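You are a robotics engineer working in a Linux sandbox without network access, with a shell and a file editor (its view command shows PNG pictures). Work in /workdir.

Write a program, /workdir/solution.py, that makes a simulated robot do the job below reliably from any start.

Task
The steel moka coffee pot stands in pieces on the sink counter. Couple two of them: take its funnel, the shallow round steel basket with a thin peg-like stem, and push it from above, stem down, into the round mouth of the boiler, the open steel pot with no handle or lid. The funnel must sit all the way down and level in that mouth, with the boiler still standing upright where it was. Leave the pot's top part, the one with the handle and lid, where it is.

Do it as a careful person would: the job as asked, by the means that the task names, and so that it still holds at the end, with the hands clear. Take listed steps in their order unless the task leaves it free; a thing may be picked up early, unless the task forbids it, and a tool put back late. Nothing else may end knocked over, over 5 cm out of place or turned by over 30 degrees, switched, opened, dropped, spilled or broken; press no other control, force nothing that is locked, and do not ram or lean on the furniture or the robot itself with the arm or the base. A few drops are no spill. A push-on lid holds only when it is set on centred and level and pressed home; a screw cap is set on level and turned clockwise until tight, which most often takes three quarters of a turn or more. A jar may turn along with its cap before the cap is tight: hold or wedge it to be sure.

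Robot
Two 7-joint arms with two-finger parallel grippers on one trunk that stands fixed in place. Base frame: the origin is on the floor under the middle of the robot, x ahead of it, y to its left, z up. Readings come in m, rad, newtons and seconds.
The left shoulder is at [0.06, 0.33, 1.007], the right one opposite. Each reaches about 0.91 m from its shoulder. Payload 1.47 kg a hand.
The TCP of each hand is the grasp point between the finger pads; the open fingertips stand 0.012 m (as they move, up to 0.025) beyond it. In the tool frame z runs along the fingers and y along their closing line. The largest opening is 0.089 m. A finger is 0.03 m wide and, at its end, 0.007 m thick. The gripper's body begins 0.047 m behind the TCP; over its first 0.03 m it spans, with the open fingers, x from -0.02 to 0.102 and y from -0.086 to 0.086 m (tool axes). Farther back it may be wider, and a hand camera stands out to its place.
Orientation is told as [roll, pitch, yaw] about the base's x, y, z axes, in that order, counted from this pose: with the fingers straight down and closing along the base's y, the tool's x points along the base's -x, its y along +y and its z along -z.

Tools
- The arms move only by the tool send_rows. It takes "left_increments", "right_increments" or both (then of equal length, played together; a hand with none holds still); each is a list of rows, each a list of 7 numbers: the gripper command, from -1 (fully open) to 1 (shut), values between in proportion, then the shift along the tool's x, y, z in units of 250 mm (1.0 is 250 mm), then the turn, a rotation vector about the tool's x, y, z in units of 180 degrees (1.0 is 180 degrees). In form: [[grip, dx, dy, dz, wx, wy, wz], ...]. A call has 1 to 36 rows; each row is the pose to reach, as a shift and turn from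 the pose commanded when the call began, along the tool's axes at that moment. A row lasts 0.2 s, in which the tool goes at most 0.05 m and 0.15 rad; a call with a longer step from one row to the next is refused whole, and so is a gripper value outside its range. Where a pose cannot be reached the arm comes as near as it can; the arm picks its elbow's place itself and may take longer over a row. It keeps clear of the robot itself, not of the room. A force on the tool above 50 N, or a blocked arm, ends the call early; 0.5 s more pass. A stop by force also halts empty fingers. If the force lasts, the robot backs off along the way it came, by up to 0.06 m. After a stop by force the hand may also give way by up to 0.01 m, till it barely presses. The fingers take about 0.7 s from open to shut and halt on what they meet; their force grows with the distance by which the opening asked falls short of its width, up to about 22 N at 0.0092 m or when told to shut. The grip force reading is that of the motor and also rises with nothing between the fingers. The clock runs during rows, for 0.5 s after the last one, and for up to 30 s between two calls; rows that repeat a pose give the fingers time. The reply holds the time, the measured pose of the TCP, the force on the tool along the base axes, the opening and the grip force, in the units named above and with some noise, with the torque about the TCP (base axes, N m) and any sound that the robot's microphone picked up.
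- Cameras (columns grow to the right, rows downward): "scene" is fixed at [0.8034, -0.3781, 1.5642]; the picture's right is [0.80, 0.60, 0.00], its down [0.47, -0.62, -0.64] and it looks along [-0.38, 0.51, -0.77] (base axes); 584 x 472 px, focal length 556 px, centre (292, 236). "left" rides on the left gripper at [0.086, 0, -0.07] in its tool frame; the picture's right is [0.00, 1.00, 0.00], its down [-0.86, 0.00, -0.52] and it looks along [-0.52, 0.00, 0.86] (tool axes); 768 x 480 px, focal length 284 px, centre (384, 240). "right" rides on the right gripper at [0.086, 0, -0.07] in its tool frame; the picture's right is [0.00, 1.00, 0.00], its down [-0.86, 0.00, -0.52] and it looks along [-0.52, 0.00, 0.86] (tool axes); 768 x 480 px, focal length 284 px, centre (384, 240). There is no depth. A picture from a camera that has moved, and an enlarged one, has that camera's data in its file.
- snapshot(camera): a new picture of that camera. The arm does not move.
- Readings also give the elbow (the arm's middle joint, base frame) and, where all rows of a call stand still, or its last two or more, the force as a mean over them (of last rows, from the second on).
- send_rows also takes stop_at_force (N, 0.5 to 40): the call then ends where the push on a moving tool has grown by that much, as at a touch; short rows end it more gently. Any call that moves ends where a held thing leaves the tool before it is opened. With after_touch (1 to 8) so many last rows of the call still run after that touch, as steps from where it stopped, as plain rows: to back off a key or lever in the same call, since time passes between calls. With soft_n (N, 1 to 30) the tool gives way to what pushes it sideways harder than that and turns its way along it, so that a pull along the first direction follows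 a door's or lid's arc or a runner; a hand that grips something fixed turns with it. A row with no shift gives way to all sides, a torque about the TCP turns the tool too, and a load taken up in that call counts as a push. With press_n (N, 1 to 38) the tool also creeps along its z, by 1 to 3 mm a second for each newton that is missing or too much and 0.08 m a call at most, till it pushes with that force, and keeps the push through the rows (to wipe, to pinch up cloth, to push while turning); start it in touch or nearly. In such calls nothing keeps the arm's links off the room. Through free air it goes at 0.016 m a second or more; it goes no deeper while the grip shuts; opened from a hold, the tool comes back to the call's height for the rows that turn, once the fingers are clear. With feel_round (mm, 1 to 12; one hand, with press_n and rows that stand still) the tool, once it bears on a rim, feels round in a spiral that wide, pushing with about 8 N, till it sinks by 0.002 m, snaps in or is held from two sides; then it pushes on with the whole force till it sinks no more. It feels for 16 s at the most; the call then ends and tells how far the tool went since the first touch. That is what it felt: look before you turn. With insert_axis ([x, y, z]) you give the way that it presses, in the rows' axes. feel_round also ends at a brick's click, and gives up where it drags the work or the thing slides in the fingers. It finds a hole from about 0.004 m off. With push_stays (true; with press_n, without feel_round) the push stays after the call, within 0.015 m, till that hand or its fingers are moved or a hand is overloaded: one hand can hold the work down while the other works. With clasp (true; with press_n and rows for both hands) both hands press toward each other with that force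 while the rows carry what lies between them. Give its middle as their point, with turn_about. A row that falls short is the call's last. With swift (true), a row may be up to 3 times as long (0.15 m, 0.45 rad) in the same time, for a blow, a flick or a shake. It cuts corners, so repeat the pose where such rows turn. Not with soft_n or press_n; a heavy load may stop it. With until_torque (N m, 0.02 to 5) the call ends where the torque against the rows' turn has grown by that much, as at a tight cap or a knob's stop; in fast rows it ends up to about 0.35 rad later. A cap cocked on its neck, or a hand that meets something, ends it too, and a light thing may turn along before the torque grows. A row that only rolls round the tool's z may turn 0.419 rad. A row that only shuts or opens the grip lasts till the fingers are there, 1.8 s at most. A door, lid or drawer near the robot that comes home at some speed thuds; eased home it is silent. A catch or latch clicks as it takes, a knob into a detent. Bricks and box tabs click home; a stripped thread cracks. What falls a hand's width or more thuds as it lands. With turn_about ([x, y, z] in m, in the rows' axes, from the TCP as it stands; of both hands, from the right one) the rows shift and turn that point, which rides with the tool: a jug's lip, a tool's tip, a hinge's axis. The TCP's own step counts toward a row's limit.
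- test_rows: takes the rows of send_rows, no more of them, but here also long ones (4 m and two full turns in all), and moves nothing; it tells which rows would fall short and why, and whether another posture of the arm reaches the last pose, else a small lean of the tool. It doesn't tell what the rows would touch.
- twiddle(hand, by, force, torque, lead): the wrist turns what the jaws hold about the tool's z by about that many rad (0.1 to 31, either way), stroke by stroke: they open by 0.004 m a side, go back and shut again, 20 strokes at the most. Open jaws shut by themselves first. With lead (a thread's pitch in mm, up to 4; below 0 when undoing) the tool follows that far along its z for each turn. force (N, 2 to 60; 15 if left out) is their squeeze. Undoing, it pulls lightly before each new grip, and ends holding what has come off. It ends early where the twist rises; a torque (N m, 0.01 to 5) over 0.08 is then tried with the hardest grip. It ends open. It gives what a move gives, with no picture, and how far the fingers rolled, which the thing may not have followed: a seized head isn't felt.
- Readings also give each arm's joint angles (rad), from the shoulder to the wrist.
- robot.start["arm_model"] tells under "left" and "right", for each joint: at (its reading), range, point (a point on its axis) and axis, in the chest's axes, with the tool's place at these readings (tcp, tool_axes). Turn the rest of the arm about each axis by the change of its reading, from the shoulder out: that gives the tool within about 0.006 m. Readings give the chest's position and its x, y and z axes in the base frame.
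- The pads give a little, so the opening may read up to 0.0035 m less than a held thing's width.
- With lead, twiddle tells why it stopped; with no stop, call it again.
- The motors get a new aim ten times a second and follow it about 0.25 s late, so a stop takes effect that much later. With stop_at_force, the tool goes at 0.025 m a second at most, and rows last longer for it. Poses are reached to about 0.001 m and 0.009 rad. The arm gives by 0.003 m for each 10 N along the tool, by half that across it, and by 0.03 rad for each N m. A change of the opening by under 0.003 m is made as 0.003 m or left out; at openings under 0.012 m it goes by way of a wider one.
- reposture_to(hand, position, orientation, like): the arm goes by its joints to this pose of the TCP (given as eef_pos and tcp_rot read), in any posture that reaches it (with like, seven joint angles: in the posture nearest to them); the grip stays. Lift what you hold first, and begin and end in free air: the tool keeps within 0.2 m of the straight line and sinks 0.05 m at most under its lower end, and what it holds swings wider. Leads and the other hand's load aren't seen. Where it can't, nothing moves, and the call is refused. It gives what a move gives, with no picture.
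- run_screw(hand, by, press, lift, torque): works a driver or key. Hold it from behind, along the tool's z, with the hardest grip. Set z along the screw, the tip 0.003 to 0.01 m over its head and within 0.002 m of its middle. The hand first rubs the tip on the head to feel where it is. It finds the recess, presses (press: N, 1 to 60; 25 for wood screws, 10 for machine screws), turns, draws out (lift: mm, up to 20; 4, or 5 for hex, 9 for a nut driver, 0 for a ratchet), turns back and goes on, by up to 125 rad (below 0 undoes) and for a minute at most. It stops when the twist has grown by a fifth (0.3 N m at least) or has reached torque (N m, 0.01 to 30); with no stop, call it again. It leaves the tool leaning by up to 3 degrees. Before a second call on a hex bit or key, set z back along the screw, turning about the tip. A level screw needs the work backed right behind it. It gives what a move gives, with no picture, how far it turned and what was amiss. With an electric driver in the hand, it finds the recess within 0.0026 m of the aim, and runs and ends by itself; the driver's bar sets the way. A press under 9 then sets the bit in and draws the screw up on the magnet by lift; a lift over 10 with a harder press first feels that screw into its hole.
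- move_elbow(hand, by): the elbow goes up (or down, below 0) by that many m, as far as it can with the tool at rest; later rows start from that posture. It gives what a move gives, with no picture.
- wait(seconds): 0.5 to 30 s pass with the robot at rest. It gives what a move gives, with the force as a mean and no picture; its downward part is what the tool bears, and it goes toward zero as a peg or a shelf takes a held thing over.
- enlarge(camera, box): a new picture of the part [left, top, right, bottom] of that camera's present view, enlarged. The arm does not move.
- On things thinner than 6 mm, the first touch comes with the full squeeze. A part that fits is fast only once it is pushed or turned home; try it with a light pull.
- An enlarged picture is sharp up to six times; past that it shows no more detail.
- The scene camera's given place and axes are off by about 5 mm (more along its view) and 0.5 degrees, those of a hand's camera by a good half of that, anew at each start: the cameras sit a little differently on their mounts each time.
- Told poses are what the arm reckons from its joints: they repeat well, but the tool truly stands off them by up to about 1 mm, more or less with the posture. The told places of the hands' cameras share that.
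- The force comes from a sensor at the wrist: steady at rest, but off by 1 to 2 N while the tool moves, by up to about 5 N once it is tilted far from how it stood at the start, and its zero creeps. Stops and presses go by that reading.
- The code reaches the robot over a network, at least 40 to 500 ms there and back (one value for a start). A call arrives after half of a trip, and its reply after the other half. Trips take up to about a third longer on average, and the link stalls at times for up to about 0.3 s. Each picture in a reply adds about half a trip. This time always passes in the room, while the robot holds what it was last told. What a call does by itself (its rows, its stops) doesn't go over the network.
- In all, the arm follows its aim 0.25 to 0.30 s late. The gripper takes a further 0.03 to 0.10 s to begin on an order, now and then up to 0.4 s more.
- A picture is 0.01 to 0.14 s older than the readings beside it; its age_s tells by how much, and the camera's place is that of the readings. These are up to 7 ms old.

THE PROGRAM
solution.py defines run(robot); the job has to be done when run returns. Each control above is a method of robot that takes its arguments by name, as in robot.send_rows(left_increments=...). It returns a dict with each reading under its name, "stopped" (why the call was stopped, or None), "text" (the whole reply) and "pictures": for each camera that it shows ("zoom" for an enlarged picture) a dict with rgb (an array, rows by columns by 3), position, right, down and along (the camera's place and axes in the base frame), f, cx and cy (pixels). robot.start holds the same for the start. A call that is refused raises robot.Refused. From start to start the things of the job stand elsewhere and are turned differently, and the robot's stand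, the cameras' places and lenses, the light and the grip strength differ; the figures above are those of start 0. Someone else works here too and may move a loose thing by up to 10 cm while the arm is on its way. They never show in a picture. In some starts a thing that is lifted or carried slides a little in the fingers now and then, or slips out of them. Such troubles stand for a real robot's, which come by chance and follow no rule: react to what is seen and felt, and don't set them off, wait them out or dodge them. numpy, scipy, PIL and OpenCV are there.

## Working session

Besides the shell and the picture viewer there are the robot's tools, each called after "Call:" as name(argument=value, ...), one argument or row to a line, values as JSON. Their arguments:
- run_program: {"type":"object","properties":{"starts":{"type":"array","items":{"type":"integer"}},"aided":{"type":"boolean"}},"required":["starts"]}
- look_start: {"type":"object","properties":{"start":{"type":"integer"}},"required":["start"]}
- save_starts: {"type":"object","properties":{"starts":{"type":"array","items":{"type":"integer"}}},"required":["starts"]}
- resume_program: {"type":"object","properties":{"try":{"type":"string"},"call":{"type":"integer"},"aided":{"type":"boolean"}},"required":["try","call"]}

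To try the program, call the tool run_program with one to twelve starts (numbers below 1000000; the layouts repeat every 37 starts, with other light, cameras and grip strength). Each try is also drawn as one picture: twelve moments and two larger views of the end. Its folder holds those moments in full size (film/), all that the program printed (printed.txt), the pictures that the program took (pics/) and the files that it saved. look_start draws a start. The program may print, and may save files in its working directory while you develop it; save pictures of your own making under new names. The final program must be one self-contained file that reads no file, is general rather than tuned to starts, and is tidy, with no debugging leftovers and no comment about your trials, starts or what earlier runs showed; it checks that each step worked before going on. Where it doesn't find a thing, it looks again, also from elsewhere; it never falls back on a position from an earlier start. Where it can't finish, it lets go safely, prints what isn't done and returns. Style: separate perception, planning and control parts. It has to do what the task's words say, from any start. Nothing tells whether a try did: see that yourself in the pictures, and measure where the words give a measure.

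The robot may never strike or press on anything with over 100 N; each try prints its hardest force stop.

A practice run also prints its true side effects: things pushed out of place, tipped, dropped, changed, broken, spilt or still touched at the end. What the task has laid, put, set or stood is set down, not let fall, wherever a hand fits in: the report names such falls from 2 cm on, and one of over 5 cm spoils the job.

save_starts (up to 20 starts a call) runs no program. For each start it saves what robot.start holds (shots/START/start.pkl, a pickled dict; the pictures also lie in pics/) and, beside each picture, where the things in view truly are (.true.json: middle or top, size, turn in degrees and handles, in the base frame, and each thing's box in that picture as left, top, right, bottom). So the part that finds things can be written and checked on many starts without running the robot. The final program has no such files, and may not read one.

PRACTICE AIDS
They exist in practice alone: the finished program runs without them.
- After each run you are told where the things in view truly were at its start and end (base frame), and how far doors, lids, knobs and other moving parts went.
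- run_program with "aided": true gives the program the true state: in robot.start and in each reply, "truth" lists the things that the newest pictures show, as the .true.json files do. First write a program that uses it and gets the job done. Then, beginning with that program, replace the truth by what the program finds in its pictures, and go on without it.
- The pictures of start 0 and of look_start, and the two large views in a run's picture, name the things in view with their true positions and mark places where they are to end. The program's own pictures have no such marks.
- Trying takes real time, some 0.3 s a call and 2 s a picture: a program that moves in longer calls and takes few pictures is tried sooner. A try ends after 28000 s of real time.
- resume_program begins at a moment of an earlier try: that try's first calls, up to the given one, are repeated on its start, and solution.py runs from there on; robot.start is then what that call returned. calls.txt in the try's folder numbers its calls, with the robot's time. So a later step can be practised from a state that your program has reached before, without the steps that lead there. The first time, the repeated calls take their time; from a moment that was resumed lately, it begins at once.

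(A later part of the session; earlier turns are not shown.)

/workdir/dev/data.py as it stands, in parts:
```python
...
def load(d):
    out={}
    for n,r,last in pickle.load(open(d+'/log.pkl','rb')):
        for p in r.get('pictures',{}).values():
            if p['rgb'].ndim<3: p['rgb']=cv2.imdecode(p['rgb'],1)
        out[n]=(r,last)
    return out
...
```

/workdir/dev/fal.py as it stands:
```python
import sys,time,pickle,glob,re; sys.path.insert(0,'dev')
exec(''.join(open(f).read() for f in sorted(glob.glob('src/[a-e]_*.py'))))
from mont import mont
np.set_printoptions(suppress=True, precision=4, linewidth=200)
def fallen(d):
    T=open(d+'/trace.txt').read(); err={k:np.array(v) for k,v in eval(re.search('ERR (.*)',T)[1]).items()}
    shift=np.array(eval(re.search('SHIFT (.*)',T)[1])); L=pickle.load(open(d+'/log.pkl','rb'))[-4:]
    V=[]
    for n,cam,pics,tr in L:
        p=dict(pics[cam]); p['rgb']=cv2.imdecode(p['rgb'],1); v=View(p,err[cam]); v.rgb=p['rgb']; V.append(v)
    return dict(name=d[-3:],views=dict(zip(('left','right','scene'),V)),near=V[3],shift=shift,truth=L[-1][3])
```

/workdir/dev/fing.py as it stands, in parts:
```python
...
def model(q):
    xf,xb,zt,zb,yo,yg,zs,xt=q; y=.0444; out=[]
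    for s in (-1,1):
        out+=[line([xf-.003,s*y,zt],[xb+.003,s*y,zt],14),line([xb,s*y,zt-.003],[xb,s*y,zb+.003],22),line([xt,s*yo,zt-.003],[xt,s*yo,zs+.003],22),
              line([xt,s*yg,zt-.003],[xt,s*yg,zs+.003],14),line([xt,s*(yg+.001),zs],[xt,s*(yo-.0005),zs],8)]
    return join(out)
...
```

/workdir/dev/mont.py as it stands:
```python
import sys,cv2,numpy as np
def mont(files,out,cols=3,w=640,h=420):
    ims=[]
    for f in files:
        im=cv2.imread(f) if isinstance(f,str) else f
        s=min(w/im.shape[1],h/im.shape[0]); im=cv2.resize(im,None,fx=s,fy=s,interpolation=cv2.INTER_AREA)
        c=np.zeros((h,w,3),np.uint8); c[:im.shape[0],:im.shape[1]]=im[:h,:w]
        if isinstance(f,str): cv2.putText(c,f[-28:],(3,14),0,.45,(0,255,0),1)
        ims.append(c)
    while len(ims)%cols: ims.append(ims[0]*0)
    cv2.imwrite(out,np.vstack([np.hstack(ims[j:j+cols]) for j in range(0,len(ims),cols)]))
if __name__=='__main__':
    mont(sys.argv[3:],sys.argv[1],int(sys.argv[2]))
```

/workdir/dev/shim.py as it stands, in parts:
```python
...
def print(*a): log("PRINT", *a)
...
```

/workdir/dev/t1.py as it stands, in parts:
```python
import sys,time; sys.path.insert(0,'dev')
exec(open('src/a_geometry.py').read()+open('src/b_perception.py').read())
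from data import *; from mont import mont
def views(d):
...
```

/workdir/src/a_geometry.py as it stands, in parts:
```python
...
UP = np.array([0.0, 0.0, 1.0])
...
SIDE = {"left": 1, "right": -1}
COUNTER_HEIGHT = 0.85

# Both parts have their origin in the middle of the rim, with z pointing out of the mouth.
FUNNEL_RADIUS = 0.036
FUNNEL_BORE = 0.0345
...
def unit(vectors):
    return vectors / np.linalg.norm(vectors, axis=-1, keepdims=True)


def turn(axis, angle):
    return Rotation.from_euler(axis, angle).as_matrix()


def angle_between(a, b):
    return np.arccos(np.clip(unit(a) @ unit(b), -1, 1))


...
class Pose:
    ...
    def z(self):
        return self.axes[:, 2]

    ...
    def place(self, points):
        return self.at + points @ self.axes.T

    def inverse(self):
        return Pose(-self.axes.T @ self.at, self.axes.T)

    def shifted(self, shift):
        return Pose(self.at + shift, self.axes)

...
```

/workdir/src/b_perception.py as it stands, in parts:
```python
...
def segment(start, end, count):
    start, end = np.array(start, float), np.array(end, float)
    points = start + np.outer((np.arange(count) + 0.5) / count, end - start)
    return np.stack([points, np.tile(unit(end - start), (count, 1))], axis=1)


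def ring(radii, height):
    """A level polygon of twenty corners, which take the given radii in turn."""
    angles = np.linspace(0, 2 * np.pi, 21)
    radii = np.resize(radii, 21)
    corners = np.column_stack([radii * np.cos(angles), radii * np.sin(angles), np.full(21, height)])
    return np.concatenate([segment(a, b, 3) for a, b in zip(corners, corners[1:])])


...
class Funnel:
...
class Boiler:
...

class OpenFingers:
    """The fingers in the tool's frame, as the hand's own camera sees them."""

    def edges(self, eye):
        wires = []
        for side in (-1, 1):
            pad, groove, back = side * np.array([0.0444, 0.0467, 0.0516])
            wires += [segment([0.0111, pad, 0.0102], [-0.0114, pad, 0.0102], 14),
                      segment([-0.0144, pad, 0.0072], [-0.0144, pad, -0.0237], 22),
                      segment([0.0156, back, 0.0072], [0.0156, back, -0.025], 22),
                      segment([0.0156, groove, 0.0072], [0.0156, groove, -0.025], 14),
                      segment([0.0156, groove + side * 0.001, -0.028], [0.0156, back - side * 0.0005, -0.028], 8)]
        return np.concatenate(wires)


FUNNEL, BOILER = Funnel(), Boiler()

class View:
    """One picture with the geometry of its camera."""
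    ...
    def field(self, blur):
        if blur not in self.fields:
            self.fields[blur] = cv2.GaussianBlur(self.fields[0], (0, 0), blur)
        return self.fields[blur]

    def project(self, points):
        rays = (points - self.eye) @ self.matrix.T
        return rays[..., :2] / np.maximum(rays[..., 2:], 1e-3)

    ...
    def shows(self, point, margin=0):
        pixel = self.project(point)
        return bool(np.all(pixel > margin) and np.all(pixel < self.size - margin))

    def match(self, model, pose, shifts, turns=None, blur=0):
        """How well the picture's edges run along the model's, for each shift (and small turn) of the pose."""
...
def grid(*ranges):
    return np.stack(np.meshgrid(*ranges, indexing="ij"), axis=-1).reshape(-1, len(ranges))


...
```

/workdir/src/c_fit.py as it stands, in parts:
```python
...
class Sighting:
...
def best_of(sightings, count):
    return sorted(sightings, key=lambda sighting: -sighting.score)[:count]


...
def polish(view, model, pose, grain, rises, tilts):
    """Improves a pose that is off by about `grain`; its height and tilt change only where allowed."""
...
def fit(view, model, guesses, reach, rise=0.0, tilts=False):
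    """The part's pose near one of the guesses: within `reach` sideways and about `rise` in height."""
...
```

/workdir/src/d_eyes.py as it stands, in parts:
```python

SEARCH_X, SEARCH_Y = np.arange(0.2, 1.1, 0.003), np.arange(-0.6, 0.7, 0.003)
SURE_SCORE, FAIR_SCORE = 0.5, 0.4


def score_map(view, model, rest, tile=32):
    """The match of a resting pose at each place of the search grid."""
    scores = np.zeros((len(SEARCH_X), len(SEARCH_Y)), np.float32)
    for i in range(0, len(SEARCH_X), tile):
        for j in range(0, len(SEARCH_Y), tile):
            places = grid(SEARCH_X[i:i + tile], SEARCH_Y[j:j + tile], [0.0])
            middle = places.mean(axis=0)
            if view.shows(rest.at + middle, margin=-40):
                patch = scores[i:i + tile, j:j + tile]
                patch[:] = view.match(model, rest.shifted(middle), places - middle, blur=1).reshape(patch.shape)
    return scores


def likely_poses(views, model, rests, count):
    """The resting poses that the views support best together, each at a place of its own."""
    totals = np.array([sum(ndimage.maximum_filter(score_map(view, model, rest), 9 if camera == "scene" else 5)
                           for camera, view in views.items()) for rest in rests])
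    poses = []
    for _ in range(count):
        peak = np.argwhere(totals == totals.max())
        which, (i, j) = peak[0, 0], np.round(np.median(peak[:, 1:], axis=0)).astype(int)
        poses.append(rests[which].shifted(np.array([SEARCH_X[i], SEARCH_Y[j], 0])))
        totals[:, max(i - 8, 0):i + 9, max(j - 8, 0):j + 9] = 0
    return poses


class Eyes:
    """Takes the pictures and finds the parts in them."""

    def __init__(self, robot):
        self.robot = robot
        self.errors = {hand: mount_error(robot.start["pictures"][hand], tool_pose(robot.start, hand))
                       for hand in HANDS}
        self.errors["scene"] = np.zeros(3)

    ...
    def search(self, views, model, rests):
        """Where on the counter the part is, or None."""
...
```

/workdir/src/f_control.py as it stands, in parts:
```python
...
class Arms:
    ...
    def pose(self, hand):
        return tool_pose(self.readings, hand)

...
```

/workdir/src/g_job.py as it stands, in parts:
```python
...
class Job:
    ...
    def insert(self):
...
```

```bash
cd /workdir && python - <<'E'
import re
p='src/b_perception.py'; s=open(p).read()
s=s.replace('''def ring(radii, height):
    """A level polygon of twenty corners, which take the given radii in turn."""
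    angles = np.linspace(0, 2 * np.pi, 21)
    radii = np.resize(radii, 21)
    corners = np.column_stack([radii * np.cos(angles), radii * np.sin(angles), np.full(21, height)])
    return np.concatenate([segment(a, b, 3) for a, b in zip(corners, corners[1:])])
''','''def polygon(corners):
    return np.concatenate([segment(a, b, 3) for a, b in zip(corners, np.roll(corners, -1, axis=0))])


def ring(radii, height):
    """A level polygon of twenty corners, which take the given radii in turn."""
    return polygon(compass(20) * np.resize(radii, (20, 1)) + height * UP)
''')
s=s.replace('''class OpenFingers:''','''class Sink:
    outline = polygon(compass(40) / sink_radius(compass(40))[:, None])

    def edges(self, eye):
        return self.outline


class OpenFingers:''')
s=s.replace("FUNNEL, BOILER = Funnel(), Boiler()","FUNNEL, BOILER, SINK = Funnel(), Boiler(), Sink()")
open(p,'w').write(s)
p='src/a_geometry.py'; s=open(p).read()
s=s.replace('''def angle_between''','''def compass(count):
    """Level directions, evenly spread."""
    angles = np.arange(count) * 2 * np.pi / count
    return np.column_stack([np.cos(angles), np.sin(angles), np.zeros(count)])


def sink_radius(offsets):
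    """A distance from the middle of the sink that is 1 all along its edge, a rounded square."""
    return np.linalg.norm(offsets[..., :2] / SINK_HALF_SIZE, ord=3.2, axis=-1)


def angle_between''')
s=s.replace('''COUNTER_HEIGHT = 0.85
''','''COUNTER_HEIGHT = 0.85
SINK_DEPTH = 0.136
SINK_HALF_SIZE = np.array([0.164, 0.157])
''')
open(p,'w').write(s)
p='src/d_eyes.py'; s=open(p).read()
a=s.index('SEARCH_X, SEARCH_Y ='); b=s.index('class Eyes')
s=s[:a]+'''SURE_SCORE, FAIR_SCORE = 0.5, 0.4


def area(low, high):
    """The x and y lines of a search grid between two corners."""
    return tuple(np.arange(low[i], high[i], 0.003) for i in range(2))


def score_map(view, model, rest, xs, ys, tile=32):
    """The match of a resting pose at each place of a grid."""
    scores = np.zeros((len(xs), len(ys)), np.float32)
    for i in range(0, len(xs), tile):
        for j in range(0, len(ys), tile):
            places = grid(xs[i:i + tile], ys[j:j + tile], [0.0])
            middle = places.mean(axis=0)
            if view.shows(rest.at + middle, margin=-40):
                patch = scores[i:i + tile, j:j + tile]
                patch[:] = view.match(model, rest.shifted(middle), places - middle, blur=1).reshape(patch.shape)
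    return scores


def likely_poses(views, model, rests, xs, ys, count):
    """The resting poses that the views support best together, each at a place of its own."""
    totals = np.array([sum(ndimage.maximum_filter(score_map(view, model, rest, xs, ys), 9 if camera == "scene" else 5)
                           for camera, view in views.items()) for rest in rests])
    poses = []
    for _ in range(count):
        peak = np.argwhere(totals == totals.max())
        which, (i, j) = peak[0, 0], np.round(np.median(peak[:, 1:], axis=0)).astype(int)
        poses.append(rests[which].shifted(np.array([xs[i], ys[j], 0])))
        totals[:, max(i - 8, 0):i + 9, max(j - 8, 0):j + 9] = 0
    return poses


'''+s[b:]
open(p,'w').write(s)
E
cat > dev/t7.py <<'E'
exec(open('dev/fal.py').read())
def resting(tilt,yaw,level):
    ax=turn('z',yaw)@turn('y',tilt)
    low=min(h*ax[2,2]-r*np.sin(tilt) for r,h in ((.0345,0),(.0345,-.025),(.0063,-.086)))
    return Pose((level-low)*UP,ax)
def rests(level,n=36): return [resting(0,0,level),resting(np.pi,0,level)]+[resting(np.radians(65),y,level) for y in np.arange(n)*2*np.pi/n]
for d in sorted(glob.glob('runs/019_*')):
    d=fallen(d); c=np.array(d['truth']['f']['centre']); sink=d['shift']+[.643,.343,.85]
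    ins=c[2]<.84; A=area(sink-.14,sink+.14) if ins else area(sink-[.24,.75,0],sink+[.25,.22,0]); R=rests(.714 if ins else .85)
    line=f"{d['name']} {'sink' if ins else 'ctr '} t{d['truth']['f']['tilt']:3d}"
    for V in (d['views'],{'left':d['near']}):
        t=time.time(); P=likely_poses(V,FUNNEL,R,*A,4); t=time.time()-t
        line+=f' | {t:.1f}s'
        for p in P[:3]:
            s=fit(V['left'],FUNNEL,[p],.012,.004,True)
            line+=f' [{np.linalg.norm(s.pose.at-.043*s.pose.z-c)*1e3:.0f}mm t{np.degrees(angle_between(s.pose.z,UP)):.0f} {s.score:.2f}]'
    print(line,flush=True)
E
python dev/t7.py
```

```text
112 sink t 65 | 1.3s [105mm t67 0.73] [56mm t62 0.46] [53mm t65 0.50] | 0.4s [152mm t66 0.44] [157mm t65 0.45] [42mm t68 0.56]
113 ctr  t 65 | 7.8s [3mm t66 1.02] [269mm t65 0.84] [187mm t64 0.41] | 1.7s [1mm t65 1.11] [32mm t66 0.55] [267mm t66 0.56]
114 sink t 65 | 1.2s [15mm t66 0.78] [93mm t18 0.67] [111mm t66 0.54] | 0.4s [7mm t64 0.81] [133mm t64 0.59] [81mm t67 0.56]
115 sink t174 | 1.1s [163mm t51 0.53] [228mm t68 0.78] [186mm t70 0.66] | 0.5s [6mm t170 1.12] [207mm t69 0.51] [144mm t70 0.47]
116 ctr  t 65 | 7.9s [3mm t64 0.55] [406mm t61 0.74] [425mm t65 0.88] | 2.5s [278mm t65 0.39] [230mm t70 0.79] [258mm t69 0.72]
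117 sink t 68 | 1.3s [12mm t64 0.87] [110mm t71 0.35] [231mm t71 0.85] | 0.5s [4mm t69 0.87] [37mm t69 0.49] [159mm t63 0.57]
118 sink t 65 | 1.3s [4mm t66 0.98] [176mm t70 0.81] [143mm t66 0.48] | 0.5s [2mm t65 1.05] [104mm t71 0.41] [99mm t71 0.45]
119 ctr  t  0 | 8.0s [7mm t2 0.76] [379mm t69 0.80] [315mm t8 0.56] | 2.1s [2mm t1 0.75] [193mm t65 0.65] [250mm t66 0.67]
120 ctr  t 65 | 8.3s [4mm t66 0.93] [251mm t65 0.88] [226mm t64 0.43] | 1.8s [28mm t68 0.60] [90mm t65 0.50] [66mm t65 0.53]
121 sink t 65 | 0.9s [235mm t71 0.87] [249mm t71 0.45] [263mm t74 0.45] | 0.4s [67mm t67 0.59] [52mm t71 0.76] [135mm t65 0.53]
122 sink t  0 | 0.9s [15mm t20 1.07] [174mm t68 0.50] [152mm t65 0.42] | 0.5s [3mm t0 0.92] [144mm t63 0.57] [150mm t70 0.48]
123 ctr  t 65 | 8.1s [13mm t64 0.86] [167mm t70 0.29] [200mm t70 0.79] | 1.9s [7mm t64 0.93] [47mm t70 0.66] [101mm t65 0.44]
```

```bash
cd /workdir && cat > dev/t7.py <<'E'
exec(open('dev/fal.py').read())
def resting(tilt,yaw,level):
    ax=turn('z',yaw)@turn('y',tilt)
    low=min(h*ax[2,2]-r*np.sin(tilt) for r,h in ((.0345,0),(.0345,-.025),(.0063,-.086)))
    return Pose((level-low)*UP,ax)
def rests(level,n=36): return [resting(0,0,level),resting(np.pi,0,level)]+[resting(np.radians(65),y,level) for y in np.arange(n)*2*np.pi/n]
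MODE=sys.argv[1]; G=int(sys.argv[2])
def match(self, model, pose, shifts, turns=None, blur=0):
        points, tangents = (model.edges(pose.inverse().place(self.eye)) @ pose.axes.T).transpose(1, 0, 2)
        run = unit(self.project(pose.at + points + 1e-4 * tangents) - self.project(pose.at + points) + 1e-9)
        wanted = np.column_stack([run[:, 1] ** 2 - run[:, 0] ** 2, -2 * run[:, 0] * run[:, 1]])
        if turns is not None:
            points = points @ Rotation.from_rotvec(turns).as_matrix().transpose(0, 2, 1)
        offsets = (points @ self.matrix.T).astype(np.float32)
        origins = ((pose.at + shifts - self.eye) @ self.matrix.T).astype(np.float32)
        u, v, depth = (origins[:, None, i] + offsets[..., i] for i in range(3))
        depth = np.maximum(depth, 1e-3)
        found = cv2.remap(self.field(blur), u / depth, v / depth, cv2.INTER_LINEAR)
        n=len(wanted)
        if MODE=='idx': g=np.arange(n)*G//n
        else: g=(np.arctan2(run[:,1],run[:,0])%np.pi/np.pi*G).astype(int)%G
        W=np.eye(G)[g]; W=W/np.maximum(W.sum(0),1)
        s=found.reshape(len(shifts), -1) @ (wanted[:,:,None]*W[:,None]).reshape(-1,G).astype(np.float32)
        return np.sqrt(np.maximum(s,0)).mean(1)**2
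View.match=match
for d in sorted(glob.glob('runs/019_*')):
    d=fallen(d); c=np.array(d['truth']['f']['centre']); sink=d['shift']+[.643,.343,.85]
    ins=c[2]<.84; A=area(sink-.14,sink+.14) if ins else area(sink-[.24,.75,0],sink+[.25,.22,0]); R=rests(.714 if ins else .85)
    line=f"{d['name']} {'sink' if ins else 'ctr '} t{d['truth']['f']['tilt']:3d}"
    for V in (d['views'],{'left':d['near']}):
        tot=np.array([sum(ndimage.maximum_filter(score_map(v,FUNNEL,r,*A),9 if k=='scene' else 5) for k,v in V.items()) for r in R])
        dist=np.array([np.hypot(A[0][:,None]-.043*r.z[0]-c[0],A[1]-.043*r.z[1]-c[1]) for r in R])
        line+=f' | {tot[dist<.012].max():.2f}/{tot[dist>.03].max():.2f}'
    print(line,flush=True)
E
(python dev/t7.py idx 10 > out/1.txt & python dev/t7.py dir 6 > out/2.txt; wait); paste out/1.txt out/2.txt
```

```text
112 sink t 65 | 0.87/1.01 | 0.38/0.48	112 sink t 65 | 0.94/1.05 | 0.38/0.33
113 ctr  t 65 | 1.38/0.99 | 0.63/0.47	113 ctr  t 65 | 1.18/1.10 | 0.57/0.35
114 sink t 65 | 1.64/1.04 | 0.46/0.41	114 sink t 65 | 1.67/1.12 | 0.48/0.44
115 sink t174 | 0.62/1.13 | 0.53/0.48	115 sink t174 | 0.58/1.20 | 0.70/0.39
116 ctr  t 65 | 1.32/1.04 | 0.34/0.41	116 ctr  t 65 | 1.07/1.05 | 0.37/0.30
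117 sink t 68 | 1.95/1.24 | 0.57/0.53	117 sink t 68 | 1.96/1.31 | 0.57/0.38
118 sink t 65 | 1.60/1.00 | 0.67/0.44	118 sink t 65 | 1.16/1.06 | 0.66/0.42
119 ctr  t  0 | 1.52/0.83 | 0.54/0.38	119 ctr  t  0 | 1.58/0.95 | 0.57/0.37
120 ctr  t 65 | 1.38/1.06 | 0.38/0.47	120 ctr  t 65 | 1.16/1.00 | 0.37/0.31
121 sink t 65 | 0.51/0.81 | 0.31/0.48	121 sink t 65 | 0.37/0.69 | 0.26/0.38
122 sink t  0 | 1.18/0.67 | 0.72/0.47	122 sink t  0 | 1.24/0.63 | 0.74/0.53
123 ctr  t 65 | 1.37/0.97 | 0.46/0.36	123 ctr  t 65 | 1.00/1.02 | 0.45/0.34
```

```bash
cd /workdir && python - <<'E'
s=open('dev/t7.py').read()
s=s[:s.index("View.match=match")]+'''
if MODE!='lin': View.match=match
for d in sorted(glob.glob('runs/019_*')):
    d=fallen(d); c=np.array(d['truth']['f']['centre']); sink=d['shift']+[.643,.343,.85]
    ins=c[2]<.84; A=area(sink-.14,sink+.14) if ins else area(sink-[.24,.75,0],sink+[.25,.22,0]); R=rests(.714 if ins else .85)
    line=f"{d['name']} {'sink' if ins else 'ctr '} t{d['truth']['f']['tilt']:3d}"
    v=d['near']; t=time.time(); C=[]
    for r in R:
        m=score_map(v,FUNNEL,r,*A); pk=np.argwhere(m==ndimage.maximum_filter(m,9)); pk=pk[np.argsort(-m[tuple(pk.T)])[:4]]
        C+=[Sighting(r.shifted(np.array([A[0][i],A[1][j],0])),m[i,j]) for i,j in pk]
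    for grain,count in ((.002,80),(.001,30),(.0006,15)):
        C=[polish(v,FUNNEL,s.pose,grain,True,True) for s in best_of(C,count)]
    C=best_of(C,99); e=np.array([np.linalg.norm(s.pose.at-.043*s.pose.z-c) for s in C]); sc=np.array([s.score for s in C])
    print(line,f'{time.time()-t:.1f}s true {max(sc[e<.015],default=0):.2f} false {max(sc[e>=.015],default=0):.2f} best err {e[0]*1e3:.0f}',flush=True)
'''
open('dev/t8.py','w').write(s)
E
(python dev/t8.py idx 10 > out/1.txt & python dev/t8.py dir 6 > out/2.txt; wait); python dev/t8.py lin 0 > out/3.txt; paste out/1.txt <(cut -c15- out/2.txt) <(cut -c15- out/3.txt)
```

```text
112 sink t 65 3.9s true 0.66 false 0.67 best err 133	3.8s true 0.70 false 0.49 best err 8	1.5s true 0.68 false 0.80 best err 140
113 ctr  t 65 10.2s true 1.00 false 0.79 best err 1	10.9s true 0.94 false 0.49 best err 1	2.9s true 1.02 false 0.89 best err 1
114 sink t 65 3.6s true 0.79 false 0.63 best err 7	2.8s true 0.78 false 0.58 best err 6	1.3s true 0.81 false 0.77 best err 7
115 sink t174 3.2s true 1.09 false 0.78 best err 8	3.9s true 1.13 false 0.72 best err 7	1.3s true 1.14 false 0.89 best err 6
116 ctr  t 65 8.8s true 0.69 false 0.63 best err 3	12.2s true 0.44 false 0.35 best err 1	3.2s true 0.72 false 0.76 best err 230
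117 sink t 68 3.0s true 0.86 false 0.66 best err 4	3.5s true 0.87 false 0.72 best err 3	1.4s true 0.87 false 0.68 best err 4
118 sink t 65 3.9s true 1.04 false 0.78 best err 2	2.9s true 1.05 false 0.74 best err 2	1.4s true 1.05 false 0.83 best err 2
119 ctr  t  0 12.2s true 0.73 false 0.70 best err 2	9.5s true 0.74 false 0.50 best err 2	2.8s true 0.75 false 0.92 best err 222
120 ctr  t 65 13.0s true 0.78 false 0.75 best err 2	7.3s true 0.75 false 0.42 best err 2	2.9s true 0.81 false 0.80 best err 2
121 sink t 65 2.9s true 0.79 false 0.72 best err 14	4.0s true 0.00 false 0.46 best err 64	1.3s true 0.86 false 0.78 best err 1
122 sink t  0 3.5s true 0.86 false 0.72 best err 3	2.8s true 0.90 false 0.72 best err 2	1.3s true 0.88 false 0.78 best err 3
123 ctr  t 65 7.6s true 0.86 false 0.66 best err 6	10.4s true 0.85 false 0.49 best err 7	2.8s true 0.87 false 0.74 best err 7
```

```bash
cd /workdir
python - <<'E'
import glob,re,numpy as np
n=0
for d in sorted(glob.glob('/workdir/runs/01[0157]_*')):
    F=[];P=[]
    for l in open(d+'/trace.txt'):
        m=re.search(r'w ([\d.]+) ([\d.]+) f\[(.*?)\] t(\d+) p\[(.*?)\]',l)
        if m:
            if float(m[1])<.08 and not F or (F and F[-1] is None): pass
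            P.append(eval(m[5]))
            if float(m[1])<.08: F.append(None)
            elif None not in F: F.append(eval(m[3]))
    F=np.array([f for f in F if f]); P=np.array(P); n+=1
    if len(F) and (np.ptp(F,axis=0).max()>.002 or np.ptp(P,axis=0).max()>.002): print(d,np.ptp(F,axis=0),np.ptp(P,axis=0))
print(n)
E
python - <<'E'
import sys; sys.path.insert(0,'/workdir/dev')
import cv2,json,numpy as np,glob
ims=[]
for f in ['runs/018_start15/pics/007_right']+[x[:-4] for x in sorted(glob.glob('runs/016_start15/pics/*left.png'))[-2:]]:
    j=json.load(open(f+'.json')); im=cv2.imread(f+'.png')
    R=np.array([j['right'],j['down'],j['along']]); pr=lambda p:(lambda r:(int(j['cx']+j['f']*r[0]/r[2]),int(j['cy']+j['f']*r[1]/r[2])))(R@(np.array(p)-j['position']))
    for x,y,r,z0,z1 in [(.195,.017,.045,.17,.42),(.125,.017,.04,.31,.42),(.14,-.52,.085,0,.24)]:
        for z in (z0,z1):
            P=[(.643+x+r*np.cos(a),.343+y+r*np.sin(a),.85+z) for a in np.linspace(0,6.28,20)]
            if (R@(np.array(P[0])-j['position']))[2]>.1: cv2.polylines(im,[np.array([pr(p) for p in P])],True,(0,255,0))
    for z in (.85,1.0): cv2.line(im,pr((.88,.2,z)),pr((.88,.57,z)),(0,0,255))
    ims.append(im[:360,200:])
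from mont import mont; mont(ims,'out/a.jpg',3,568,360)
E
```

```text
39
```

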